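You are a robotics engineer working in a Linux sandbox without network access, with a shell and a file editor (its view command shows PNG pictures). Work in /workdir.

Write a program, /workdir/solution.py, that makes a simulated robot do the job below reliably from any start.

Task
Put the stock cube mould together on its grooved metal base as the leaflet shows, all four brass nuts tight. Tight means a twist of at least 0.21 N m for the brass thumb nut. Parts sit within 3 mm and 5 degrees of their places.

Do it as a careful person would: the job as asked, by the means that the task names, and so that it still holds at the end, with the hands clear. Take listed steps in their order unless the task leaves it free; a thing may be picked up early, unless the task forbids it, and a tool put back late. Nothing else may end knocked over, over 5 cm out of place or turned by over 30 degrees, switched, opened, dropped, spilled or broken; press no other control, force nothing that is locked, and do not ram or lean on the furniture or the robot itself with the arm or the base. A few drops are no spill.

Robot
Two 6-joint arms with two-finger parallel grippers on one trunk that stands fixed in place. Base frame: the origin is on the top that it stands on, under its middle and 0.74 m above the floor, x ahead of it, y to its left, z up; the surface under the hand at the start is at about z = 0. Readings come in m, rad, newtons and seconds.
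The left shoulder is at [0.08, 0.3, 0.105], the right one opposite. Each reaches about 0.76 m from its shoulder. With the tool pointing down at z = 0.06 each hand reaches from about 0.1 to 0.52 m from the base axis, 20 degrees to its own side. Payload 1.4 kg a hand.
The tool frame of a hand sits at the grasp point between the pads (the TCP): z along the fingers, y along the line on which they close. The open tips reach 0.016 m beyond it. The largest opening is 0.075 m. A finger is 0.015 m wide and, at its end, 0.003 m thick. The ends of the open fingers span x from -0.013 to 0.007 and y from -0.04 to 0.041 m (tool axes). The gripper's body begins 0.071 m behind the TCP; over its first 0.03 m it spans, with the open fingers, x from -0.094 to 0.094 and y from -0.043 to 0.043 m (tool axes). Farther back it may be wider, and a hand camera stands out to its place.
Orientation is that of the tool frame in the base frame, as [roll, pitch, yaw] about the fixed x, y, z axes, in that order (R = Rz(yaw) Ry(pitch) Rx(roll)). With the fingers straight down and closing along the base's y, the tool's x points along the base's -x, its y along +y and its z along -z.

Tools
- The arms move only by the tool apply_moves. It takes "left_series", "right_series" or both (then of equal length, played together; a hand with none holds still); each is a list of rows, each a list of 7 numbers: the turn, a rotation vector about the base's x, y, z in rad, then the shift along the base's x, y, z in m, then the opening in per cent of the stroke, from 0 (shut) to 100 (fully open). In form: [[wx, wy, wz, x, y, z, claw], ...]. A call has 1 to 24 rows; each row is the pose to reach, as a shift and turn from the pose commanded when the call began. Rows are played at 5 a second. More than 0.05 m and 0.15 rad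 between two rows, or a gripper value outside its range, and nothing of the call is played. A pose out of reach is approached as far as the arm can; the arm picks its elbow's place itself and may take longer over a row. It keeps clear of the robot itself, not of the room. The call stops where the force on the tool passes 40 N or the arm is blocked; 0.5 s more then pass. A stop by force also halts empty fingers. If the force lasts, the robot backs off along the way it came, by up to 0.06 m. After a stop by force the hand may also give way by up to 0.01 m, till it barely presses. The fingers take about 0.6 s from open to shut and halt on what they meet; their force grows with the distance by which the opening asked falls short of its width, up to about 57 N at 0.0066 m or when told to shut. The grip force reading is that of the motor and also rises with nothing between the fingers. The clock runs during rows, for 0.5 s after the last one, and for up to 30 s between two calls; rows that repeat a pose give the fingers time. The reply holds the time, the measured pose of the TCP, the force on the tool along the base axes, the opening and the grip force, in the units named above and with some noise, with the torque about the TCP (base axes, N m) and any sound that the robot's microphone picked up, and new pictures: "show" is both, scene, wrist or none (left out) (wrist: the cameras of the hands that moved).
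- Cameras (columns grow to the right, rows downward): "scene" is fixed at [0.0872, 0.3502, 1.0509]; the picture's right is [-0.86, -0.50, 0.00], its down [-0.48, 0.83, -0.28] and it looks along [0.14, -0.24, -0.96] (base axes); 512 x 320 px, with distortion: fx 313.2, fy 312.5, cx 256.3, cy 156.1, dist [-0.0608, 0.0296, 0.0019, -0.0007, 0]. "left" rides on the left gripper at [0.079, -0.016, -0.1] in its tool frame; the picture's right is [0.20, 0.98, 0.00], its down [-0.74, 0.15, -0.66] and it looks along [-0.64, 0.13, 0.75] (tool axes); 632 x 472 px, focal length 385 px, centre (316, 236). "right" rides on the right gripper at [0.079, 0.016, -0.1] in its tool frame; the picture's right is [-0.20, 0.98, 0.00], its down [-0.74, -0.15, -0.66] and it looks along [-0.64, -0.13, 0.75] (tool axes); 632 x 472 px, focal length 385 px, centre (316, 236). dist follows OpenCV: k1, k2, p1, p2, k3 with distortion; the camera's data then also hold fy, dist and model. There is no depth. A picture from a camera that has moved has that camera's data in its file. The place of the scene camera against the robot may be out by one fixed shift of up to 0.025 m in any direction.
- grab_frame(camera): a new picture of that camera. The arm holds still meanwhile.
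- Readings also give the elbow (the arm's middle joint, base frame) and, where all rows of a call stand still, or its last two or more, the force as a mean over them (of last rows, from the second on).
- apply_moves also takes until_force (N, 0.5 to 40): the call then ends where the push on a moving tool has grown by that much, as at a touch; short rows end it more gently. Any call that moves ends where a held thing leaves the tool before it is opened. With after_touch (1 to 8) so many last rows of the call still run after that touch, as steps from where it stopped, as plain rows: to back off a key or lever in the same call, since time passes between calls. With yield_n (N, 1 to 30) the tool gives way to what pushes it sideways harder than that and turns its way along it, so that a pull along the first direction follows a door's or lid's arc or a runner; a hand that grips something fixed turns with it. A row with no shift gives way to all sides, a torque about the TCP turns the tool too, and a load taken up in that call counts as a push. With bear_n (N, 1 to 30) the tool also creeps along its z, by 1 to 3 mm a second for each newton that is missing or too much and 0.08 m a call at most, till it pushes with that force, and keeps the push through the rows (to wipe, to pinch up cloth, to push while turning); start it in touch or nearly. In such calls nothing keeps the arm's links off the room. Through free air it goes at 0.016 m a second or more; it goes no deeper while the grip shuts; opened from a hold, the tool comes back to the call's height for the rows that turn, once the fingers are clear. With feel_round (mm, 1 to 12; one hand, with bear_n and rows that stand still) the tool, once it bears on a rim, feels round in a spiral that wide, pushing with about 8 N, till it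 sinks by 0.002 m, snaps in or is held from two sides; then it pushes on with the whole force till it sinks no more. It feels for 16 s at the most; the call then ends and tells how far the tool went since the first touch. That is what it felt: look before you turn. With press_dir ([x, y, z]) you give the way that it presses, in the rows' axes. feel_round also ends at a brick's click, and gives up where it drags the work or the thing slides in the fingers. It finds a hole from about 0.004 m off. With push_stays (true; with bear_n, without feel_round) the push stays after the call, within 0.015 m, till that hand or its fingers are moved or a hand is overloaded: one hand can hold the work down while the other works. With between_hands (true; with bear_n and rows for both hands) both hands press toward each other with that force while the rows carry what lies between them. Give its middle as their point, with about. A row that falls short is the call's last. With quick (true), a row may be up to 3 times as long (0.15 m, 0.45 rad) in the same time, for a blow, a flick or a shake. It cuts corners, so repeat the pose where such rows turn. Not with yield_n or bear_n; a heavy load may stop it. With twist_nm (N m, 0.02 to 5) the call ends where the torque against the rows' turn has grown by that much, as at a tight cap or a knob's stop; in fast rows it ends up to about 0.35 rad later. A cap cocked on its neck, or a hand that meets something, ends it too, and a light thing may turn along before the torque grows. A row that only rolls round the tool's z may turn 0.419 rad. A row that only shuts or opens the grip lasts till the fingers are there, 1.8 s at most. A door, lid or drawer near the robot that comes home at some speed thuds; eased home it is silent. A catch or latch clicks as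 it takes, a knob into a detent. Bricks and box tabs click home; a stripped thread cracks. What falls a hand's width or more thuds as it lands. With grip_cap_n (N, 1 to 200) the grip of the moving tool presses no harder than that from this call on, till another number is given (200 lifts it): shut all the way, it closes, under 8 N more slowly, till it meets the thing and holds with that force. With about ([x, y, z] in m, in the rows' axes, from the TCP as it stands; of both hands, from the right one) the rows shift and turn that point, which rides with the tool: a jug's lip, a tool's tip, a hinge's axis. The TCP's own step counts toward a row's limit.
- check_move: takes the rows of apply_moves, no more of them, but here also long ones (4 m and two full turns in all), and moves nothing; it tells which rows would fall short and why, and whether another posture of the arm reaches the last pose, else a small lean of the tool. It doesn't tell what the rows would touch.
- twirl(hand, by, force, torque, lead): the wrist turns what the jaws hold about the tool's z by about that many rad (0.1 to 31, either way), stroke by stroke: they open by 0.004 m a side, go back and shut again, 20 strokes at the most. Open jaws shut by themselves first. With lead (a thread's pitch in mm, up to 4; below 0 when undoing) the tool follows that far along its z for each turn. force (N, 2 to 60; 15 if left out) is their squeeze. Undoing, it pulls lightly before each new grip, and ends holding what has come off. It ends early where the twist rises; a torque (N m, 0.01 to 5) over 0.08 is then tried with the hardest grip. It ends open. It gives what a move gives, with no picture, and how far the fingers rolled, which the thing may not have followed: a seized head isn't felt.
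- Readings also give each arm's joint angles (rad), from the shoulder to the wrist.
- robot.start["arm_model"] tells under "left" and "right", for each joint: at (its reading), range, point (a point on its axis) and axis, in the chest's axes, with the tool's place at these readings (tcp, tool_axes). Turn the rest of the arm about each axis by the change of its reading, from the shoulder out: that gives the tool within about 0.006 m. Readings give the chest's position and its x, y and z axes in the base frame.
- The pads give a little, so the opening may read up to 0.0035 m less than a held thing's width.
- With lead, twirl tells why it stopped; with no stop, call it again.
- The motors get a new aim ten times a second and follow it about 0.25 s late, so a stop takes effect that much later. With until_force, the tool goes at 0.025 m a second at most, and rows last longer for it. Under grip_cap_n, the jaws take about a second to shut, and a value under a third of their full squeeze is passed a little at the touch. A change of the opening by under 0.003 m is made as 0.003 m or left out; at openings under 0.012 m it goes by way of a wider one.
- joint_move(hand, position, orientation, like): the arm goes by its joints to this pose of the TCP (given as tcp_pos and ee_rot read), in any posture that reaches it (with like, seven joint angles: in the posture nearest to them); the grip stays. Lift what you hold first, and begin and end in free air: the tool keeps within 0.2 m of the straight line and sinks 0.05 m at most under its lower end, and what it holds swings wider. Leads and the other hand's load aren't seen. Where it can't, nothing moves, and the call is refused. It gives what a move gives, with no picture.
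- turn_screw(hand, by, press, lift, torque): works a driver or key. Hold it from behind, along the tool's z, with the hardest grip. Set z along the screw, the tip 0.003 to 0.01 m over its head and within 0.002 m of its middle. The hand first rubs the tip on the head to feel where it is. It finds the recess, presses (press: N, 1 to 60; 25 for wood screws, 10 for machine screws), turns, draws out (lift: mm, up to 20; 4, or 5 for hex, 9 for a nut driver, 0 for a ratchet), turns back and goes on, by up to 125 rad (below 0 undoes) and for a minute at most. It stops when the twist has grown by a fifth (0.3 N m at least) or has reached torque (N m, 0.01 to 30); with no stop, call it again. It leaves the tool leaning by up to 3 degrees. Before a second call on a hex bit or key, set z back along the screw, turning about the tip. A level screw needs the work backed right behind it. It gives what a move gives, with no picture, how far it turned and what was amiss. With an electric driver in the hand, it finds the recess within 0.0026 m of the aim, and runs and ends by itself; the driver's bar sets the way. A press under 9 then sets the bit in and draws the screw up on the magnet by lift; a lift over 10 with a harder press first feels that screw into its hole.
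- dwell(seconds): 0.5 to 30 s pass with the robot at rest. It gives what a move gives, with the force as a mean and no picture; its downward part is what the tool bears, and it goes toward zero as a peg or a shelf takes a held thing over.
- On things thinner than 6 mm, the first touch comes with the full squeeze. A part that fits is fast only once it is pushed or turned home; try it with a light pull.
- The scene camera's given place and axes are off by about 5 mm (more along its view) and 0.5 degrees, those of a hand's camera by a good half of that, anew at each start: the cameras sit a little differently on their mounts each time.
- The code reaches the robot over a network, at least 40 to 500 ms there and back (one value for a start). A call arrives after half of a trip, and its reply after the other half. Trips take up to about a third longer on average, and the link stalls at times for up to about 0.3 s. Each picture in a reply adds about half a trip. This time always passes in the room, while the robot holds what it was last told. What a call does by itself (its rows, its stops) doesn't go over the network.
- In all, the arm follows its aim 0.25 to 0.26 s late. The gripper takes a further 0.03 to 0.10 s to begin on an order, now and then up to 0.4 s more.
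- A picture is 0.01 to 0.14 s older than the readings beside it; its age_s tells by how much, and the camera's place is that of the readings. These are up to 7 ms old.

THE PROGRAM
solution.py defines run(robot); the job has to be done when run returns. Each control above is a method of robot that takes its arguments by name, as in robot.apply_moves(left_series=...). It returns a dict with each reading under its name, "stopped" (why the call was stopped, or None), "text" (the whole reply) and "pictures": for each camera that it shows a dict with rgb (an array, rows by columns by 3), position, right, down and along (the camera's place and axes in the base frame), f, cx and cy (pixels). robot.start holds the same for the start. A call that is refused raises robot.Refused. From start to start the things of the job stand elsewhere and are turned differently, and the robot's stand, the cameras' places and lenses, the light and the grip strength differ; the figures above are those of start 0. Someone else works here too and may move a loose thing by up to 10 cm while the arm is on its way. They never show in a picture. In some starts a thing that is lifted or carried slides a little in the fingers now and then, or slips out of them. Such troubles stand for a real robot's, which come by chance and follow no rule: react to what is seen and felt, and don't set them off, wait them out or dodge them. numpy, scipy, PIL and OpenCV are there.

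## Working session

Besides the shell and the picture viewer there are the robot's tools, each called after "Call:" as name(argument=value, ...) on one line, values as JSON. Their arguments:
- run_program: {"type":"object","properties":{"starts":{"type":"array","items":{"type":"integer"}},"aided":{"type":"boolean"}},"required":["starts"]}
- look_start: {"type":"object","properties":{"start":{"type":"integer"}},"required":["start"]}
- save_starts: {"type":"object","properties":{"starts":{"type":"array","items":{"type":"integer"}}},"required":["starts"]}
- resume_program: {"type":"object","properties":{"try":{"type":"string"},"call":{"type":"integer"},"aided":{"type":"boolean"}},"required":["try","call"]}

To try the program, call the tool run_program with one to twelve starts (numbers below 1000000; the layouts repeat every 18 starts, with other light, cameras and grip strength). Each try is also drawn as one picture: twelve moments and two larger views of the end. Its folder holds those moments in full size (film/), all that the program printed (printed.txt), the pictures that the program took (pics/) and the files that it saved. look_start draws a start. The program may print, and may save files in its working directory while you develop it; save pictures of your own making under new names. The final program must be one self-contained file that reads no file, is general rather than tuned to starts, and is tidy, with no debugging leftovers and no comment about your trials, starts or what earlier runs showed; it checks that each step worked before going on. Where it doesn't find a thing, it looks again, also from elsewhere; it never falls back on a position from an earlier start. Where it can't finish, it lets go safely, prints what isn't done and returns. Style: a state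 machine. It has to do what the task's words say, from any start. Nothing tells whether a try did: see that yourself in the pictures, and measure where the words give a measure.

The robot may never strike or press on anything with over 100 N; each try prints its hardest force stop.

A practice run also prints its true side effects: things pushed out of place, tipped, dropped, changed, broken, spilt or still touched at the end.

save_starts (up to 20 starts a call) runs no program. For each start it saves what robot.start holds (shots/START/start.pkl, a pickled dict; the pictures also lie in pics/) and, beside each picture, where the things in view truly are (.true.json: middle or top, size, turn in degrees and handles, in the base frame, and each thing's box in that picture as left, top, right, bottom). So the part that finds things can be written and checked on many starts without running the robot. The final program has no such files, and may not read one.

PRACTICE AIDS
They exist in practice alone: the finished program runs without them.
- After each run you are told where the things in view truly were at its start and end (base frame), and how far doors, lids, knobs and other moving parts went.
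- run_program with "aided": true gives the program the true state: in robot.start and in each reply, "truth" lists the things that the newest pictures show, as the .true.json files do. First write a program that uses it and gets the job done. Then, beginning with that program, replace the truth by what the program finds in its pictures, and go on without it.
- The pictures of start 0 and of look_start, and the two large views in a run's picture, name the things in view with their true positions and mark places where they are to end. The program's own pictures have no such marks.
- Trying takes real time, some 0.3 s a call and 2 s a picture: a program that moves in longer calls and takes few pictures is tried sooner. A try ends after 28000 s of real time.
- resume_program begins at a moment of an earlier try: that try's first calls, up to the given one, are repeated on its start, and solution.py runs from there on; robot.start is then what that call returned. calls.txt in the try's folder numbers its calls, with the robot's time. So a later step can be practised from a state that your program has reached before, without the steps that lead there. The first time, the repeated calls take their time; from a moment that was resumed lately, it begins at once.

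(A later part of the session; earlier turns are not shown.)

```bash
cd /workdir; cat src/70_bench.py
```

```text
# ----------------------------------------------------------------------------------------------
# The bench: moving about, keeping an eye on the parts, finding and gripping them
# ----------------------------------------------------------------------------------------------

CARRY_HEIGHT = 0.108
SHAKEN = spread(0.003, 0.01)
SLIPPED = spread((0.004, 0.0005, 0.004), (0.01, 0.1, 0.02))

View = collections.namedtuple("View", "hand picture q")


def eye_of(view):
    return view.hand.pose_at(view.q) @ view.hand.camera.local


def covers(shape, T, other):
    """Whether a shape lying at T covers the middle of another pose."""
    return (np.abs(apply(inverse(T), other[:3, 3])[:2]) < np.array(shape.size[:2]) / 2 + 0.006).all()


def play_in_seat(kind):
    if kind.endswith("slat"):
        return spread((0.0005, 0.0005, 0.0001), (0.015, 0.001, 0.003))
    if kind == "nut":
        return spread((0.0003, 0.0003, 0.001), 0.005)
    return spread((0.001, 0.001, 0.0004), (0.005, 0.005, 0.008))


def lodge(part, parent, local):
    part.seat = local
    part.put(parent, local, play_in_seat(part.kind))


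class Bench:
    def __init__(self, robot):
        self.robot, self.belief = robot, Belief()
        self.hands = [Hand(robot, self.belief, side) for side in SIDES]
        self.room = Room(self.belief, self.hands)
        self.planner = Planner(self.belief, self.hands, self.room)
        self.things = {kind: [self.belief.part(kind) for _ in range(count)] for kind, (count, _) in LOOKS.items()}
        self.base = self.things["base"][0]
        for size in ("long", "cross"):
            rack = self.things[size + " rack"][0]
            for y in rack.shape.slots:
                lodge(self.belief.part(size + " slat"), rack, flat(0, y, RACK_FLOOR))
        self.hints, self.last_seen, self.working = {kind: [] for kind in SHAPES}, {}, None

    # Moving about

    @staticmethod
    def headroom(hand, T):
        """How far a hand at T has to rise for it and its load to clear all parts."""
        return max(0.0, CARRY_HEIGHT - apply(T, hand.loaded_points())[:, 2].min())

    def lifted(self, hand, T):
        return hand.clear_of_robot(raised(T, self.headroom(hand, T)))

    def travel(self, hand, goal, opening=None):
        """Goes up, over and down to a pose, after the other hand has made way. Empty fingers take an opening on the way."""
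        if self.working not in (None, hand):
            self.park(self.working)
        self.working = hand
        up = [hand.posture(T) for T in hand.line(self.lifted(hand, hand.pose()))]
        over = self.lifted(hand, goal)
        down = [hand.posture(shifted(goal, (over - goal)[:3, 3] * share)) for share in (1, 0.5, 0)]
        first, last, points = up[-1], down[0], hand.loaded_points()
        drawn_in = hand.posture(hand.stance(0, 0.2))
        ways = []
        for stops in ([], [np.r_[last[0], first[1:]]], [np.r_[first[0], last[1:]]],
                      [np.r_[q[0], drawn_in[1:5], q[5]] for q in (first, last)]):
            stops = [first, *stops, last]
            way = [q for a, b in zip(stops, stops[1:]) for q in np.linspace(a, b, int(np.abs(b - a).max() / 0.15) + 2)[1:]]
            gap = min(min(self.room.clearance(apply(hand.pose_at(q), points), [hand.held]), hand.leeway(q)) for q in way)
            ways.append((gap - 0.002 * len(stops), way))
            if gap > 0.012:
                break
        way = max(ways, key=lambda way: way[0])[1] + down[1:]
        claw = hand.claw if opening is None or hand.held else 100 * opening / STROKE
        hand.follow(up + way, [hand.claw] * len(up) + [claw] * len(way))

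    def park(self, hand):
        self.travel(hand, hand.parked())
        self.working = None

    def rise(self, hand):
        """Draws a hand straight up out of the work."""
        if (height := min(0.04, self.headroom(hand, hand.pose()))) > 0.005:
            hand.go(raised(hand.pose(), height), 0.012)

    def retreat(self, hand):
        """Gets a hand clear after a mishap. It keeps only a part that it truly carries."""
        if hand.held:
            hand.open_to(0, 3)
            if hand.opening < 0.002:
                self.forget(hand.held)
                hand.held = None
        if hand.held is None and hand.claw == 0:
            hand.relax()
            hand.open_to(hand.opening + 0.014, 2, grip_cap_n=200)
        self.rise(hand)

    # Keeping an eye on the parts

    def in_view(self, hand):
        """The known parts near a hand, with those that sit in something set back to their seats."""
        parts = [part for part in self.belief.known() if apart(part.root().pose(), hand.pose()) < 0.36]
        for part in parts:
            if part.seat is not None:
                lodge(part, part.parent, part.seat)
        return parts

    def sight(self, hand, *need, doubts=(), alone=(), may_hide=None):
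        """Takes a picture in which the parts in need, with all that they are in or hold, have to be as believed."""
        picture, held = hand.look(), [hand.held] if hand.held else []
        if held and hand.opening < 0.002:
            raise Lost(hand.held)
        groups = [self.belief.family(part) for part in need] + [[part] for part in (*alone, *held)]
        parts = list(dict.fromkeys(self.in_view(hand) + sum(groups, [])))
        doubts = [{hand: SHAKEN, **{part: SLIPPED / 2 for part in held}}, *({part: 2 * SLIPPED} for part in held),
                  *doubts, {hand: 2.5 * SHAKEN}]
        return self.belief.observe(picture, hand.camera, parts, groups, doubts, may_hide)

    def watch(self, hand, part, may_hide=None):
        """Looks at the held part, if any, and at a part that someone may have moved, if any."""
        root = part and part.root()
        if part and self.sight(hand, part, alone={part} - {root}, doubts=[{root: lying(0.012, 0.15)}], may_hide=may_hide):
            return
        if hand.held and not self.sight(hand):
            raise Lost(hand.held)
        if part:
            raise Lost(part if part is not root and self.sight(hand, root) else root)

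    def recount(self, picture, hand, rack):
        """Slots look alike, so a rack is also tried one slot to either side. Gives the match that is kept."""
        before, results = self.belief.save(), []
        for slots in (0, -1, 1):
            rack.local = rack.local @ flat(y=slots * np.diff(rack.shape.slots)[0])
            match = Match.of(self.belief.learn(picture, hand.camera, self.belief.family(rack)).values())
            results.append((match.points * (match.edges - 0.45) - 12 * abs(slots), match, self.belief.save() if slots else before))
            self.belief.restore(before)
        _, match, saved = max(results, key=lambda result: result[0])
        self.belief.restore(saved)
        return match

    @staticmethod
    def aim(hand, goal, look, rounds=2, **bounds):
        """Looks and corrects until the tool is at goal(), which changes with each look."""
        for _ in range(rounds):
            look()
            if not hand.settle(goal(), **bounds):
                return

    # Finding parts

    def missing(self):
        return [kind for kind, things in self.things.items() if any(part.local is None for part in things)]

    def forget(self, part):
        self.last_seen[part] = part.pose()
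        self.hints[part.kind] = [(0.7, flat(*part.pose()[:2, 3], 0, yaw_of(part.pose())))]
        part.parent = part.local = part.seat = None

    def taken(self, T):
        """Whether a known part lies at this place."""
        return any(covers(part.shape, part.pose(), T) for part in self.belief.known() if part.parent is None)

    def sightings(self, picture, eye, kind):
        added = {part.shape.colour: 0.7 for part in self.belief.family(self.things[kind][0])} if kind == "base" else {}
        return sightings(picture, eye, kind, {**added, **LOOKS[kind][1]})

    def confirm(self, view, kind, place):
        """Takes a missing part to lie near a place if its edges show there."""
        hand, part = view.hand, next(part for part in self.things[kind] if part.local is None)
        yaws = (0.0, np.pi) if part in self.last_seen and len(self.belief.family(part)) > 1 else (0.0,)
        others, before, results = self.in_view(hand), self.belief.save(), []
        for yaw in yaws:
            part.put(None, place @ flat(yaw=yaw), lying(0.014, 0.12))
            family = self.belief.family(part)
            matches = self.belief.observe(view.picture, hand.camera, others + family, [family], [{hand: SHAKEN}])
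            if matches and kind.endswith("rack"):
                matches = [self.recount(view.picture, hand, part)]
            found, doubt, after = part.local, self.belief.doubt(part, hand.camera), self.belief.save()
            self.belief.restore(before)
            if matches and matches[0].good(0.62 if kind == "nut" else 0.7, 40) and doubt[:2].max() < 0.004 and not self.taken(found):
                results.append((matches[0].edges, after))
        if results:
            self.belief.restore(max(results, key=lambda result: result[0])[1])
            for other in self.belief.known("bar", "nut"):
                if other is not part and other.parent is None and covers(part.shape, part.local, other.pose()):
                    self.forget(other)

    @staticmethod
    def view(hand):
        return View(hand, hand.look(), hand.q)

    def review(self, views):
        """Learns what some views show of the known parts."""
        for view in views:
            view.hand.recall(view.q)
            if known := self.in_view(view.hand):
                self.belief.observe(view.picture, view.hand.camera, known, [known], [{view.hand: SHAKEN}])

    def seek(self, view, kind, fresh):
        """Tries the hints for a kind of part that a view's fresh sightings bear out."""
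        view.hand.recall(view.q)
        self.hints[kind] += fresh
        tried = []
        for _, place in sorted(self.hints[kind], key=lambda hint: -hint[0]):
            outline = apply(inverse(eye_of(view)) @ place, SHAPES[kind].outline())
            shown = view.picture.lookup(view.picture.free, view.picture.pixels(outline)).mean() > 0.65
            backed = any(apart(place, T) < 0.05 and merit > 0.55 for merit, T in fresh)
            repeated = any(apart(place, T) < 0.02 and abs(wrap(yaw_of(place) - yaw_of(T), np.pi)) < 0.2 for T in tried)
            if kind in self.missing() and shown and backed and not repeated and not self.taken(place) and len(tried) < 4:
                tried.append(place)
                self.confirm(view, kind, place)

    def discover(self, views):
        """Looks for the missing parts in some views, the large ones first, and charts the table."""
        postures = [hand.q for hand in self.hands]
        self.review(views)
        for kind in self.missing():
            seen = [(view, fresh) for view in views if (fresh := self.sightings(view.picture, eye_of(view), kind))]
            for view, fresh in sorted(seen, key=lambda pair: -pair[1][0][0]):
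                if kind in self.missing():
                    self.seek(view, kind, fresh)
            if len(views) > 1 and kind not in self.missing():
                self.review([view for view, _ in seen])
        self.room.chart([(view.picture, eye_of(view)) for view in views])
        for hand, q in zip(self.hands, postures):
            hand.recall(q)

    def glance(self, data):
        """Takes hints from a picture of the scene camera."""
        picture = Picture(data)
        for kind in self.missing():
            self.hints[kind] += self.sightings(picture, picture.place, kind)

    def sweep(self, radius=0.14, spin=0.0):
        """Swings the hands over the table, looking for parts and mapping what is in the way."""
        views = []
        for hand in self.lookouts():
            for heading in np.linspace(-1.25 if radius < 0.16 else -0.8, PARKED if radius < 0.16 else 0.7, 7):
                with contextlib.suppress(OutOfReach):
                    self.travel(hand, hand.stance(heading, radius, spin * hand.outward), STROKE)
                    views.append(self.view(hand))
        self.discover(views)

    def lookouts(self):
        """The hands to search with: a hand that holds something is not put aside."""
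        return [hand for hand in self.hands if hand.held] or self.hands

    def vantages(self, T, back=0.03, height=0.135, hands=None):
        """Hands and poses from which a place can be seen well, the easiest first."""
        options = []
        for hand in hands or self.lookouts():
            for spin, tilt in itertools.product((0, -0.8, 0.8, -1.6, 1.6), (0, 0.2, 0.4)):
                yaw = hand.heading_to(T) + spin
                view = self.lifted(hand, tool_down(flat(*T[:2, 3], height, yaw)[:3] @ (-back - 0.2 * tilt, 0, 0, 1), yaw, tilt))
                x, y, z = apply(inverse(view @ hand.camera.local), T[:3, 3])
                cost = self.planner.strain(hand, view, 0, STROKE, hand.held) + tilt + 0.3 * abs(spin) + 6 * max(0, y / z - 0.15, abs(x) / z - 0.5)
                if cost < BEARABLE:
                    options.append((cost + self.planner.aversion(hand, view), hand, view))
        return [option[1:] for option in sorted(options, key=lambda option: option[0])]

    def visit_hints(self, kind, count):
        """Takes a closer look at the likeliest places of a missing kind of part."""
        for _ in range(count):
            hints = [hint for hint in self.hints[kind] if not self.taken(hint[1])]
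            if kind not in self.missing() or not hints:
                return
            place = max(hints, key=lambda hint: hint[0])[1]
            for hand, view in self.vantages(place, 0.03 + SHAPES[kind].size[0] / 5)[:1]:
                with contextlib.suppress(OutOfReach):
                    self.travel(hand, view, STROKE)
                self.discover([self.view(hand)])
            self.hints[kind] = [hint for hint in self.hints[kind] if apart(hint[1], place) > 0.03]

    # Gripping

    def pick(self, plan):
        hand, part, grip = plan.hand, plan.part, plan.grip
        above = apply(inverse(grip.tips), part.shape.outline())[:, 2].max() + 0.009

        def goal(height=0.0):
            return raised(upright(part.pose()) @ flat(yaw=plan.spin) @ grip.tool, height)

        def look():
            self.watch(hand, part)

        planned = part.pose()
        self.travel(hand, goal(0.06), grip.opening)
        look()
        if part.root().kind.endswith("rack"):
            self.recount(hand.picture, hand, part.root())
        if apart(planned, part.pose()) > 0.03:
            raise Setback(f"the {part.kind} has been moved")
        hand.go(goal(above))
        self.aim(hand, lambda: goal(above), look, side=0.002, height=0.003, lean=0.03, yaw=0.03)
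        hand.go(goal())
        self.aim(hand, goal, look, side=0.0015, height=0.002, lean=0.025, yaw=0.025)
        hand.open_to(0, 2)
        if abs(hand.opening - grip.width) > 0.003:
            hand.open_to(grip.opening, 2)
            raise Setback(f"the fingers didn't close on the {part.kind} as they should")
        part.seat, hand.held, hand.grip = None, part, grip
        part.put(hand, inverse(hand.pose()) @ upright(part.pose()) @ flat(yaw=plan.spin),
                 spread((0.0008, 0.0015, 0.0008), (0.025, 0.015, 0.025)))
```

```bash
cd /workdir; cat src/74_fit.py src/76_screw.py; cat dev/dbg.py; cat dev/mk.sh dev/build.py
```

```text
# ----------------------------------------------------------------------------------------------
# Putting a held part into its place
# ----------------------------------------------------------------------------------------------

# How high over its seat a part may seem to be and still be home: about half of what it stands out when caught.
HOME = {"long slat": 0.0035, "cross slat": 0.0035, "lid": 0.0035, "bar": 0.007, "nut": 0.003}


def astray(part, T):
    """How far a part's underside is off a pose at most: sideways, and upward."""
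    outline = part.shape.outline()
    outline = outline[outline[:, 2] == 0]
    off = apply(inverse(T) @ part.pose(), outline) - outline
    return np.abs(off[:, :2]).max(), off[:, 2].max()


class Fitting:
    def __init__(self, bench, plan):
        self.bench, self.hand, self.part, self.target = bench, plan.hand, plan.part, plan.target
        self.gate = GATES[self.part.kind] if self.target.seat else 0.016
        self.slotted = self.part.kind == "long slat" or self.part.kind == "cross slat" and not self.target.seat
        self.pitch = 0.004 / (self.part.shape.size[0] / 2)

    def goal(self, z, x=0.0, y=0.0, yaw=0.0, pitch=0.0):
        """The tool pose that has the part this far off its target."""
        return where(self.target) @ flat(x, y, z, yaw) @ pose(turn(-EY * pitch), 0) @ inverse(self.part.local)

    def height(self):
        return astray(self.part, where(self.target))[1]

    def interlocked(self):
        """Whether a cross slat is so deep in the long slats that it could drag them out with it."""
        if self.part.kind != "cross slat" or not self.target.seat or self.target.parent.local is None:
            return False
        sideways, upward = astray(self.part, where(self.target))
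        return sideways < 0.012 and upward < 0.02

    def look(self):
        self.bench.watch(self.hand, self.target.parent, may_hide=self.target.parent if self.part.kind == "lid" else None)

    def carry(self):
        """Lifts the part and brings it over its target. The lid hides the base, so that is first seen from two sides."""
        bench, hand = self.bench, self.hand
        bench.rise(hand)
        bench.watch(hand, None)
        if self.part.kind == "lid" and self.target.seat:
            for spin in (0.9, -0.9):
                bench.travel(hand, shifted(self.goal(0.05), turn(EZ * (spin + yaw_of(self.goal(0)))) @ (-0.07, 0, 0)))
                bench.watch(hand, self.target.parent)
        bench.travel(hand, self.goal(self.gate + 0.03))
        self.look()

    def fit(self):
        hand, drift = self.hand, 0.0
        if self.target.parent is None:
            hand.go(self.goal(self.gate))
            hand.go(self.goal(-0.002), 0.005, touch=True)
            return
        ready = (self.gate, 0.003, 0, 0, self.pitch) if self.slotted else (self.gate,)
        for attempt in range(4):
            if not self.interlocked():
                hand.go(self.goal(*ready))
                self.bench.aim(hand, lambda: self.goal(*ready), self.look, 3, side=0.001, height=0.0015 if self.slotted else 0.0025)
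            elif attempt > 1:
                break
            if self.slotted:
                self.slot_in(drift)
            else:
                self.ease_in(0.5 + 0.5 * attempt)
            self.look()
            if self.height() < HOME[self.part.kind]:
                if self.part.kind == "lid" and apart(self.part.pose(), where(self.target)) > 0.0009:
                    self.bench.aim(hand, lambda: self.goal(0.002), self.look, 3, side=0.0006, height=0.001, lean=0.01)
                return
            drift = np.clip(drift + 0.7 * (inverse(where(self.target)) @ self.part.pose())[1, 3], -0.003, 0.003)
        raise Setback(f"the {self.part.kind} doesn't go home")

    def slot_in(self, drift):
        """Feels a slat's near end into its slot, draws it up against the slot's end, and lets the rest down."""
        pitch = self.pitch
        path = [(0.012, 0.003, 0, pitch)] + [(0.008, 0.003, yaw, pitch) for yaw in (0, 0.012, 0.025, 0, -0.012, -0.025, -0.012, 0)]
        pushes = [(0, 0, 0)] * 2 + [(0, 0, -1)] * 7
        path += [(0.006, 0, 0, pitch), (0.005, 0, 0, 0.8 * pitch), (0.004, 0, 0, 0.4 * pitch)]
        pushes += [(-1.5, 0, -1), (-2.5, 0, -1), (-2.5, 0, -1)]
        for k, yaw in enumerate((0, 0.012, 0, -0.012, 0, 0.015, 0, -0.015, 0, 0)):
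            path.append((max(0.0, 0.003 - 0.001 * k), 0, yaw, 0))
            pushes.append((-2.0 * (k < 5), 0, -2))
        poses = [self.goal(z, x, -drift, yaw, slope) for z, x, yaw, slope in path]
        self.hand.trace(poses, pushes=np.array(pushes) @ where(self.target)[:3, :3].T, touch=True)

    def ease_in(self, sway):
        """Lets the part down in short steps that steer it back over its seat, and wriggles it where it catches."""
        hand, catches = self.hand, 0
        if self.height() > self.gate - 0.003:
            hand.go(self.goal(self.gate - 0.004))
            hand.settle(self.goal((inverse(where(self.target)) @ self.part.pose())[2, 3]), side=0.0012, height=0.002, tries=2)
        for count in range(1, 16):
            before = self.height()
            hand.trace([self.goal(max(before - drop, -0.001)) for drop in (0.0025, 0.005)], touch=True)
            if self.height() < 0.0015:
                return
            caught = self.height() > before - 0.0012
            if caught or count % 3 == 2:
                self.look()
            if caught:
                if catches == 3 or catches and self.height() < HOME[self.part.kind]:
                    return
                catches += 1
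                self.wriggle(sway + 0.5 * catches)

    def wriggle(self, sway):
        """Presses the part down lightly while it sways round its place; a slat between notches only sways lengthwise."""
        height, angles = self.height(), np.arange(20) * np.pi / 4
        across = not (self.part.kind == "cross slat" and height < 0.022)
        size = np.interp(angles, (0, 2 * np.pi, 3.5 * np.pi, angles[-1]), (0.4, 1, 1, 0))
        heights = np.interp(angles, (0, 3 * np.pi), (height, max(0.0, height - 0.004)))
        rounds = np.c_[np.cos(angles), across * np.sin(angles), across * np.sin(1.5 * angles)] * size[:, None]
        poses = [self.goal(z, *offset) for z, offset in zip(heights, rounds * (0.0015, 0.0015, 0.012))]
        self.hand.trace(poses, pushes=(rounds * (sway, sway, 0) - EZ) @ where(self.target)[:3, :3].T, touch=True)

    def release(self):
        hand, part, target = self.hand, self.part, self.target
        hand.relax()
        local = inverse(target.parent.pose()) @ part.pose() if target.seat and self.height() > HOME[part.kind] else target.local
        hand.open_to(hand.grip.opening, 2)
        hand.held = None
        part.put(target.parent, local, spread((0.0015, 0.0015, 0.002), (0.03, 0.02, 0.015)) if target.parent else lying(0.004, 0.04))
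        hand.go(raised(hand.pose(), 0.035), 0.012)

    def inspect(self):
        """Makes sure that the part sits in its target after it was let go."""
        bench, hand, part, target = self.bench, self.hand, self.part, self.target
        if part.kind == "lid":
            for _, view in bench.vantages(part.pose(), 0.13, hands=[hand])[:1]:
                bench.travel(hand, view)
        doubt = spread((0.003, 0.003, 0.007), (0.08, 0.05, 0.03)) if target.parent else lying(0.01, 0.1)
        if not bench.sight(hand, part, alone=[part], doubts=[{part: doubt}]):
            raise Lost(part)
        if target.parent:
            sideways, upward = astray(part, where(target))
            if sideways > 0.004 or upward > HOME[part.kind]:
                raise Setback(f"the {part.kind} isn't home")
            lodge(part, target.parent, target.local)


# ----------------------------------------------------------------------------------------------
# Turning a nut on its stud
# ----------------------------------------------------------------------------------------------

NUT_START = STUD_TOP - 0.005
# Twists as the wrist reads them (N m), which is about 0.1 more than the nut bears.
SNUG, FIRM, TIGHT = 0.2, 0.3, 0.42


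class Screwing:
    def __init__(self, bench, nut):
        self.bench, self.nut = bench, nut
        self.hand, self.grip, self.yaws = bench.planner.strokes(nut)

    def goal(self, yaw, height=0.0):
        return raised(flat(*self.nut.pose()[:3, 3], yaw) @ self.grip.tool, height)

    def look(self):
        nut = self.nut
        if not self.bench.sight(self.hand, nut, alone=[nut], doubts=[{nut: spread((0, 0, 0.003), 0)}]):
            self.bench.watch(self.hand, nut)
        nut.seat = flat(*nut.seat[:2, 3], np.clip(nut.local[2, 3], BAR_TOP, NUT_START))

    def approach(self):
        middle = np.median(self.yaws)
        self.bench.travel(self.hand, self.goal(middle, 0.025), self.grip.opening)
        self.look()
        self.hand.go(self.goal(middle))

    def wind_up(self):
        """Swings the open fingers back to where a stroke begins, and centres them on the nut."""
        hand, yaws = self.hand, self.yaws
        now = wrap(yaw_of(hand.pose() @ inverse(self.grip.tool)) - yaws.mean()) + yaws.mean()
        hand.trace([self.goal(yaw) for yaw in yaws[yaws >= min(now, yaws[0])][::3][::-1]], speed=3)
        self.bench.aim(hand, lambda: self.goal(yaws[0]), self.look, side=0.0025, height=0.002, lean=0.03, yaw=0.1)

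    def let_go(self):
        self.hand.relax()
        self.hand.open_to(self.grip.opening, 2, grip_cap_n=200)

    def run_down(self):
        """Spins the nut down to just over its bar, with a light grip."""
        self.approach()
        for _ in range(int(70 / np.ptp(self.yaws))):
            self.wind_up()
            if self.nut.seat[2, 3] < BAR_TOP + 0.0013:
                return
            self.hand.open_to(0, 3, grip_cap_n=25)
            self.hand.trace([self.goal(yaw) for yaw in self.yaws[::-3][::-1]], speed=3, touch=True)
            self.let_go()
        raise Setback("the nut doesn't run down")

    def twist(self):
        hand = self.hand
        return (hand.torque + np.cross(hand.pose()[:3, 3] - self.nut.pose()[:3, 3], hand.force))[2]

    def tighten(self):
        """Turns the nut on with the hardest grip, a bit at a time, until it holds against the resting wrist.

        Weak fingers slip before the twist reads tight; then a long run of firm readings will do.
        """
        self.approach()
        firm = 0
        for _ in range(int(32 / np.ptp(self.yaws))):
            self.wind_up()
            self.hand.open_to(0, 3, grip_cap_n=200)
            yaws, count = self.yaws[1:], 2
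            while len(yaws):
                self.hand.trace([self.goal(yaw) for yaw in yaws[:count]], touch=True)
                twist = self.twist()
                firm += twist > FIRM
                if twist > TIGHT or firm > 8:
                    self.let_go()
                    return
                yaws, count = yaws[count:], 3 if firm or twist > SNUG else 8
            self.let_go()
        raise Setback("the nut doesn't get tight")
"""Development wrapper round Job: logging, overlays, checkpoints."""
from dv import *
import core, os, pickle, time, sys, traceback
from rec import Rec
np.set_printoptions(precision=1,suppress=True,linewidth=220)
mm=lambda v:np.asarray(v)*1000
class G: job=None; f=None; off=0; ov=True; stop=None; t0=time.time()
def log(*a):
    print(f'[{G.job.robot._n-1+G.off}]',*a,file=G.f); G.f.flush()
def name(p): return f'{p.kind}#{p.belief.parts.index(p)}' if p in p.belief.parts else 'fingers'
def truth(part,reply):
    ts=[u for u in reply.get('truth') or [] if part.kind.split()[0] in u['name'] and part.kind.split()[-1] in u['name']]
    if not ts or part.root().local is None: return ''
    c=apply(part.pose(),EZ*part.shape.size[2]/2); t=min(ts,key=lambda u:np.linalg.norm(np.array(u['centre'])-c))
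    if np.linalg.norm(np.array(t['centre'])-c)>0.04: return ''
    b=[u for u in reply['truth'] if u['name']=='mould base']
    if b: G.base=flat(*b[0]['centre'][:2],0,np.radians(b[0]['yaw']))
    r=mm(apply(inverse(G.base),t['centre'])) if hasattr(G,'base') else ''
    return f"TRUTH {t['centre']} inbase {r} yaw {t['yaw']} tilt {t['tilt']} {t['foot_top_z']}"
_learn=Belief.learn
def learn(s,picture,camera,parts):
    m=_learn(s,picture,camera,parts); G.ms.append(m); return m
Belief.learn=learn
_obs=Belief.observe
def observe(s,picture,camera,parts,need,*a,**k):
    G.ms=[]; t=time.time(); r=_obs(s,picture,camera,parts,need,*a,**k); h=camera.parent
    txt=' | '.join(' '.join('%s%d:%.2f'%(g[0].kind[0] if g[0].kind else 'f',*(lambda x:(x.points,x.edges))(Match.of([m[p] for p in g]))) for g in need) for m in G.ms)
    log('   obs',h.side[0],'OK' if r else 'FAIL',txt,f'{time.time()-t:.1f}s','F',h.force,'op',round(h.opening*1000,1))
    if G.ov:
        n=G.job.robot._n-1+G.off; cv2.imwrite(f'ov/{n:04d}.jpg',overlay(s,picture,camera,parts,scale=1.5)[:580])
    j=G.job
    if r:
        poor=[f'{name(p)}:{m.points:.0f}:{m.edges:.2f}' for p,m in s.matches.items() if m.points>25 and m.edges<0.6]
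        if poor: log('      POOR',*poor)
    if h.held and j.fitting is not None and j.state in('carry','fit'):
        log('      rel',mm(twist_of(inverse(where(j.fitting.target))@h.held.pose())),truth(h.held,h.reply))
    return r
Belief.observe=observe
def wrapm(cls,n,after):
    f=getattr(cls,n)
    def g(s,*a,**k):
        t=time.time(); r=f(s,*a,**k); after(s,r,time.time()-t,*a,**k); return r
    setattr(cls,n,g)
wrapm(Bench,'travel',lambda s,r,t,h,goal,*a:log('  travel',h.side,mm(h.miss(goal))))
wrapm(Hand,'go',lambda s,r,t,goal,*a,**k:log('  go',mm(s.miss(goal)),'F',s.force))
wrapm(Hand,'settle',lambda s,r,t,goal,*a,**k:r and log('  settle',r,mm(s.miss(goal))))
wrapm(Hand,'open_to',lambda s,r,t,w,*a,**k:log('  open',w,'->',s.opening,s.grip_force,'F',s.force,'T',mm(s.torque)))
def traced(s,r,t,poses,**k):
    if 'pushes' in k or 'speed' in k or k.get('touch'): log('  trace' if 'pushes' in k else '  step',mm(s.miss(poses[-1])),'F',s.force,'T',mm(s.torque),truth(s.held,s.reply) if s.held else '',r or '')
wrapm(Hand,'trace',traced)
wrapm(Planner,'plan',lambda s,r,t,*a:log('PLAN',r and (float(round(r.cost,2)),r.hand.side,name(r.part),'tilt',float(round(r.grip.tilt,2)),mm(r.grip.tips[:3,3]),'seat' if r.target.seat else 'RELAY',mm(r.target.local[:3,3])),f'{t:.1f}s'))
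wrapm(Planner,'strokes',lambda s,r,t,*a:log('STROKES',r[0].side,'tilt',round(r[1].tilt,2),'span',round(np.ptp(r[2]),2),f'{t:.1f}s'))
wrapm(Fitting,'inspect',lambda s,r,t:log('INSPECT',name(s.part),mm(twist_of(inverse(s.target.local)@G.last_local.get(s.part,s.part.local))),truth(s.part,s.hand.reply)))
wrapm(Screwing,'twist',lambda s,r,t:log('  TWIST',s.nut.belief.parts.index(s.nut),G.job.rounds[s.nut],round(1000*r),round(1000*s.hand.torque[2])))
wrapm(Bench,'confirm',lambda s,r,t,v,kind,place:log('  confirm',kind,mm(place[:2,3]),[mm(p.local[:2,3]) for p in s.things[kind] if p.local is not None]))
G.last_local={}
_recount=Bench.recount
def recount(s,p,h,rack):
    G.ms=[]; r=_recount(s,p,h,rack); log('  recount',*['%d:%.2f'%(m.points,m.edges) for m in (Match.of(x.values()) for x in G.ms)],'->','%.2f'%r.edges); return r
Bench.recount=recount
_sight=Bench.sight
def sight(s,hand,*a,**k):
    r=_sight(s,hand,*a,**k)
    for p in k.get('alone',()):
        G.last_local[p]=p.local
        if G.job.state=='screw': log('      nut',mm(p.local[:3,3]),truth(p,hand.reply))
    return r
Bench.sight=sight
def checkpoint(j):
    r=j.robot; holders=[j,j.bench,*j.bench.hands]; keep=[h.reply for h in j.bench.hands]; tr=getattr(j,'trouble',None); j.trouble=None
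    for o in holders: o.robot=None
    pics=[h.picture for h in j.bench.hands]
    for h in j.bench.hands: h.reply=h.picture=None
    pickle.dump(j,open(f'ck/{r._n-1+G.off:04d}.pkl','wb'))
    for o in holders: o.robot=r
    for h,k,p in zip(j.bench.hands,keep,pics): h.reply=k; h.picture=p
    j.trouble=tr
_retreat=Bench.retreat
def retreat(s,hand):
    part=hand.held; _retreat(s,hand)
    if part and not hand.held:
        log('DROPPED',name(part),mm(s.last_seen[part][:3,3])); print('dropped',part.kind)
        for h,v in s.vantages(s.last_seen[part],0.06,hands=[hand])[:3]:
            s.travel(h,v,STROKE); s.review([s.view(h)])
Bench.retreat=retreat
class Stop(Exception): pass
LIMIT=6600
def stated(n):
    f=getattr(Job,n)
    def g(s):
        log('STATE',n,f'{time.time()-G.t0:.0f}s')
        if n not in('recover','progress'): checkpoint(s)
        if n in('recover','give_up'): log('LAST',[h.reply['text'][-300:] for h in s.bench.hands if h is s.bench.working])
        if G.stop and G.stop(s) or time.time()-G.t0>LIMIT: raise Stop()
        try: return f(s)
        except (Setback,s.robot.Refused) as e: log('SETBACK',e); raise
    setattr(Job,n,g)
for n in [n for n,f in vars(Job).items() if callable(f) and f.__code__.co_argcount==1 and n not in('run',)]: stated(n)
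def begin(robot,resume=None,stop=None,ov=True):
    for d in ('ov','ck'): os.makedirs(d,exist_ok=True)
    G.f=open('dbg.txt','w'); G.stop=stop; G.ov=ov; r=Rec(robot)
    if resume:
        j=pickle.load(open(resume,'rb')); G.off=int(os.path.basename(resume)[:4])
        for o in [j,j.bench,*j.bench.hands]: o.robot=r
        for h in j.bench.hands: h.reply=robot.start
        for p in j.bench.belief.parts: p.shape=SHAPES[p.kind]
    else: j=Job(r)
    G.job=j; return j
def main(robot,**k):
    j=begin(robot,**k)
    try: j.run()
    except Stop: print('stopped by dev')
    except Exception: log('CRASH',traceback.format_exc()); print('CRASH',traceback.format_exc()[-200:])
#!/bin/bash
# usage: mk.sh 'stop expression' [checkpoint file] ; writes the dev solution.py
cd /workdir; python3 dev/build.py
R=None; [ -n "$2" ] && R="'/workdir/runs/$2'"
cat > solution.py <<F
import sys; sys.path.insert(0,'/workdir/dev')
import dbg
def run(robot): dbg.main(robot,resume=$R,stop=lambda j:$1)
F
import glob,sys
src=''.join(open(f).read() for f in sorted(glob.glob('/workdir/src/*.py')))
open('/workdir/dev/core.py','w').write(src)
```

```bash
cd /workdir; cat dev/ed.py dev/smoke.py dev/rec.py dev/dv.py dev/rp.py dev/lg.sh; ls runs runs/*022* runs/*022*/* | head -60; cat dev/v2.py | head -60
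```

```text
def sub(f,a,b,n=1):
    f='/workdir/'+f; s=open(f).read(); assert s.count(a)>=1,(f,a); assert n==0 or s.count(a)==n,(f,a,s.count(a)); open(f,'w').write(s.replace(a,b))

def cut(f,a,b,new):
    f='/workdir/'+f; s=open(f).read(); i=s.index(a); j=s.index(b,i) if b else len(s); open(f,'w').write(s[:i]+new+s[j:])
"""Kinematic smoke test: perfect arms, perfect eyes. usage: smoke.py layout [random trouble rate]"""
import sys,os; sys.path.insert(0,'/workdir/dev')
from dv import *
import core
from lay import layout,start
i=int(sys.argv[1]); rate=float(sys.argv[2]) if len(sys.argv)>2 else 0; rnd=np.random.default_rng(i)
os.makedirs('/tmp/smoke',exist_ok=True); os.chdir('/tmp/smoke')
class R:
    class Refused(Exception): pass
    def __init__(s):
        s.start=start(i); s.r={k:v for k,v in s.start.items() if k not in('pictures','truth')}; s.ch={d:Chain(s.start,d) for d in SIDES}; s.n=0
    def apply_moves(s,show=None,**k):
        s.n+=1; r=s.r; pics={}
        for d in SIDES:
            rows=k.get(d+'_series')
            if not rows: continue
            a=np.diff(np.r_[[np.zeros(7)],rows],axis=0); f=3 if k.get('quick') else 1
            assert len(rows)<=24 and np.linalg.norm(a[:,3:6],axis=1).max()<=0.05*f+1e-9
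            T=pose(turn(np.array(rows[-1][:3]))@Rotation.from_euler('xyz',r[d+'_ee_rot']).as_matrix(),np.array(r[d+'_tcp_pos'])+rows[-1][3:6])
            q=np.zeros(7); q[JOINTS]=s.ch[d].solve(T); j=dbg.G.job; h=j.bench.hands[SIDES.index(d)]
            op=rows[-1][6]*STROKE/100
            if op==0:
                op=0.027 if j.state=='screw' else h.grip.width if h.held else j.plan.grip.width
                if j.state=='screw' and np.abs(rows[-1][:3]).max()>0.1:
                    n=min(j.seated('nut'),key=lambda n:apart(n.pose(),h.pose())); n.seat=n.local=flat(*n.seat[:2,3],max(BAR_TOP,n.seat[2,3]-0.002))
            r.update({d+'_tcp_pos':list(T[:3,3]),d+'_ee_rot':list(Rotation.from_matrix(T[:3,:3]).as_euler('xyz')),d+'_joint angles':list(q),d+'_opening':op,d+'_ft_torque':[0,0,rnd.uniform(0,.6)]})
            if show: pics[d]=s.start['pictures'][d]
        return dict(r,stopped='force' if rnd.random()<rate/4 and not show else None,text='',pictures=pics)
    def check_move(s,**k): return dict(text='')
    def grab_frame(s,camera): return dict(s.r,pictures={camera:s.start['pictures'][camera]})
core.DEAD_BAND*=0.01; core.BACKLASH*=0
bad=[0]
def learn(s,picture,camera,parts):
    if rnd.random()<rate: bad[0]=rnd.integers(1,12)
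    bad[0]=max(0,bad[0]-1); return {p:Match(100,0.2 if bad[0] else 0.9) for p in parts}
Belief.learn=learn
d=layout(i); d['brass thumb nut']=d['brass thumb nut'][:1]+[flat(.2,-.02),flat(.2,.02),flat(.25,-.45)]
def discover(b,views):
    b.room.bare[:]=1
    for k,n in (('base','mould base'),('lid','mould lid'),('bar','clamp bar'),('nut','brass thumb nut')):
        for p,T in zip(b.things[k],d.get(n,[])):
            if p.local is None: p.put(None,flat(*T[:2,3],0,yaw_of(T)),lying(.001,.01))
    for n in ('long','cross'):
        Ts=d[n+' slat']; b.things[n+' rack'][0].put(None,flat(*np.mean([t[:2,3] for t in Ts],0),0,yaw_of(Ts[0])),lying(.001,.01))
Bench.discover=discover
import rec; rec.cv2=type('c',(),dict(imwrite=lambda *a:0,IMWRITE_PNG_COMPRESSION=0))
import dbg
r=R(); dbg.main(r,ov=False); print(r.n,'calls')
"""Development wrapper: logs every call and reply to log.pkl (pictures as files)."""
import pickle, time, cv2, os, numpy as np
class Rec:
    def __init__(s,robot):
        s._r=robot; s.Refused=robot.Refused; s.start=robot.start; s._n=0; s._f=open('log.pkl','wb'); os.makedirs('im',exist_ok=True)
        s._log('start',{},robot.start,0)
    def _log(s,name,kw,r,dt):
        r=dict(r); pics={}
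        for c,p in (r.get('pictures') or {}).items():
            p=dict(p); f=f'im/{s._n:04d}_{c}.png'; cv2.imwrite(f,p.pop('rgb')[:,:,::-1],[cv2.IMWRITE_PNG_COMPRESSION,1]); p['file']=f; pics[c]=p
        r['pictures']=pics
        pickle.dump((s._n,name,kw,r,dt),s._f); s._f.flush(); s._n+=1
    def note(s,tag,**kw):
        pickle.dump((s._n-1,'note',dict(tag=tag,**kw),{},0),s._f); s._f.flush()
    def __getattr__(s,name):
        def call(**kw):
            t=time.time()
            try: r=getattr(s._r,name)(**kw)
            except s.Refused as e:
                s._log(name,kw,{'refused':str(e)},time.time()-t); raise
            s._log(name,kw,r,time.time()-t); return r
        return call
def load(d):
    out=[]
    with open(d+'/log.pkl','rb') as f:
        while True:
            try: out.append(pickle.load(f))
            except EOFError: break
    return out
def picture(d,p):
    p=dict(p); p['rgb']=cv2.imread(d+'/'+p['file'])[:,:,::-1].copy(); return p
"""development drawing"""
from core import *
def overlay(belief,picture,camera,parts,gain=1.5,scale=2):
    im=np.clip(picture.rgb[:,:,::-1].astype('f')*gain,0,255).astype(np.uint8)
    im[picture.free==0]=(im[picture.free==0]*0.7+np.array([40,0,0])).astype('uint8')
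    im=cv2.resize(im,None,fx=scale,fy=scale,interpolation=cv2.INTER_CUBIC)
    if parts:
        f=Fit(belief,picture,camera,parts,np.zeros(STATES)); P,_=f.placed(np.array(f.seen))
        for p in picture.pixels(P):
            if picture.lookup(picture.free,p[None])[0]: cv2.circle(im,tuple((((p+.5)*scale-.5)*16).astype(int)),int(9*scale),(0,0,255),-1,cv2.LINE_AA,4)
    return im
def sheet(ims,cols,out,scale=1.0):
    ims=[cv2.resize(i,None,fx=scale,fy=scale,interpolation=cv2.INTER_AREA) for i in ims]
    h=max(i.shape[0] for i in ims); w=max(i.shape[1] for i in ims)
    ims=[cv2.copyMakeBorder(i,0,h-i.shape[0],0,w-i.shape[1],0) for i in ims]
    while len(ims)%cols: ims.append(ims[0]*0)
    cv2.imwrite(out,np.vstack([np.hstack(ims[r:r+cols]) for r in range(0,len(ims),cols)]))
def from_truth(belief,things,dev=(0.001,0.01)):
    names={'mould base':'base','mould lid':'lid','clamp bar':'bar','brass thumb nut':'nut'}; d={}
    for t in things: d.setdefault(t['name'],[]).append(flat(t['centre'][0],t['centre'][1],0,np.radians(t['yaw'])))
    out={}
    for n,k in names.items():
        for T in d.get(n,[]):
            p=belief.part(k); p.put(None,T,lying(*dev)); out.setdefault(k,[]).append(p)
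    for n in ('long','cross'):
        Ts=d[n+' slat']; T=Ts[0].copy(); T[:3,3]=np.mean([t[:3,3] for t in Ts],0)
        r=belief.part(n+' rack'); r.put(None,T,lying(*dev)); out[r.kind]=[r]
        for y in r.shape.slots:
            p=belief.part(n+' slat'); p.put(r,flat(0,y,RACK_FLOOR),spread((.0005,.0003,.0001),(.015,.001,.002))); out.setdefault(p.kind,[]).append(p)
    return out
def plot(x,y,title='',w=420,h=300,line=False):
    x,y=np.asarray(x,float),np.asarray(y,float); im=np.full((h,w,3),255,np.uint8)
    X=lambda v:(40+(v-x.min())/(np.ptp(x)+1e-9)*(w-50)); Y=lambda v:(h-20-(v-y.min())/(np.ptp(y)+1e-9)*(h-45))
    cv2.line(im,(int(X(0)),0),(int(X(0)),h),(200,200,200)); cv2.line(im,(0,int(Y(0))),(w,int(Y(0))),(200,200,200))
    P=np.c_[X(x),Y(y)].astype(np.int32)
    if line: cv2.polylines(im,[P],False,(0,150,0))
    for p in P: cv2.circle(im,tuple(map(int,p)),2,(200,0,0),-1)
    for t,p in ((title,(60,14)),(f'{y.max():.3g}',(0,28)),(f'{y.min():.3g}',(0,h-20)),(f'{x.min():.3g}',(40,h-4)),(f'{x.max():.3g}',(w-45,h-4))): cv2.putText(im,t,p,0,.42,(0,0,0))
    return im
"""Offline replay: feeds the logged replies of a run to a checkpointed job."""
from dv import *
import core, pickle, rec
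np.set_printoptions(precision=1,suppress=True,linewidth=200)
mm=lambda v:np.asarray(v)*1000
class Halt(Exception): pass
class Fake:
    class Refused(Exception): pass
    def __init__(s,d,n):
        s.d=d; s.L={e[0]:e for e in rec.load(d) if e[1]!='note'}; s.n=n; s.start=s.get(0); s.halt=10**9
    def get(s,n):
        r=dict(s.L[n][3]); r['pictures']={c:rec.picture(s.d,p) for c,p in r.get('pictures',{}).items()}; return r
    def __getattr__(s,name):
        def call(**kw):
            if s.n>=s.halt: raise Halt()
            s.n+=1; return s.get(s.n)
        return call
def job(run,n):
    d='/workdir/runs/'+run; r=Fake(d,n)
    if n==0: return Job(r)
    j=pickle.load(open(f'{d}/ck/{n:04d}.pkl','rb'))
    for o in [j,j.bench,*j.bench.hands]: o.robot=r
    for h in j.bench.hands: h.reply=r.get(n)
    for p in j.bench.belief.parts: p.shape=SHAPES[p.kind]
    return j
def until_observe(j,n):
    """Runs the job up to the observation of call n; gives its arguments."""
    o=Belief.observe; got=[]
    def f(s,*a,**k):
        if j.robot.n>=n: got.append(a); raise Halt()
        return o(s,*a,**k)
    Belief.observe=f
    try: j.run()
    except Halt: pass
    Belief.observe=o
    return got[0]
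#!/bin/bash
# lg.sh run from to [pattern]
awk -v a=$2 -v b=$3 '{n=substr($1,2)+0} n>=a&&n<=b' /workdir/runs/$1/dbg.txt | grep -v LAST | grep "${4:-.}" | sed 's/TRUTH \[[^]]*\]//; s/  */ /g; s/array//g; s/\[ /[/g' | cut -c1-${W:-170}
runs/022_start13/calls.txt
runs/022_start13/dbg.txt
runs/022_start13/film.png
runs/022_start13/log.pkl
runs/022_start13/printed.txt
runs/022_start13/solution.py
runs/022_start16/calls.txt
runs/022_start16/dbg.txt
runs/022_start16/film.png
runs/022_start16/log.pkl
runs/022_start16/printed.txt
runs/022_start16/solution.py
runs/022_start22/calls.txt
runs/022_start22/dbg.txt
runs/022_start22/film.png
runs/022_start22/log.pkl
runs/022_start22/printed.txt
runs/022_start22/solution.py
runs/022_start26/calls.txt
runs/022_start26/dbg.txt
runs/022_start26/film.png
runs/022_start26/log.pkl
runs/022_start26/printed.txt
runs/022_start26/solution.py

runs:
002_start1
020_start10
020_start11
020_start12
020_start2
020_start4
020_start5
020_start6
020_start7
020_start8
020_start9
022_start13
022_start16
022_start22
022_start26
023_start8
024_start8

runs/022_start13:
calls.txt
ck
dbg.txt
film
film.png
im
log.pkl
ov
pics
printed.txt
solution.py

runs/022_start13/ck:
0000.pkl
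0032.pkl
from rp import *
def chart(j):
    R=j.bench.room; im=np.dstack([R.bare*90,R.bare*90,np.clip(R.heights*1500,0,255)]).astype('uint8'); im=cv2.resize(im,None,fx=2.4,fy=2.4,interpolation=0)
    for p in j.bench.belief.known():
        for q in (apply(p.pose(),p.shape.outline())[:,:2]-CORNER)/CELL*2.4: cv2.circle(im,(int(q[1]),int(q[0])),1,(0,255,255),-1)
    return im[::-1,::-1].copy()
if __name__=='__main__':
    sheet([chart(pickle.load(open(f'/workdir/runs/017_start{k}/ck/{n:04d}.pkl','rb'))) for k,n in ((0,455),(1,384),(2,34),(3,30))],2,'/tmp/a.png')
```

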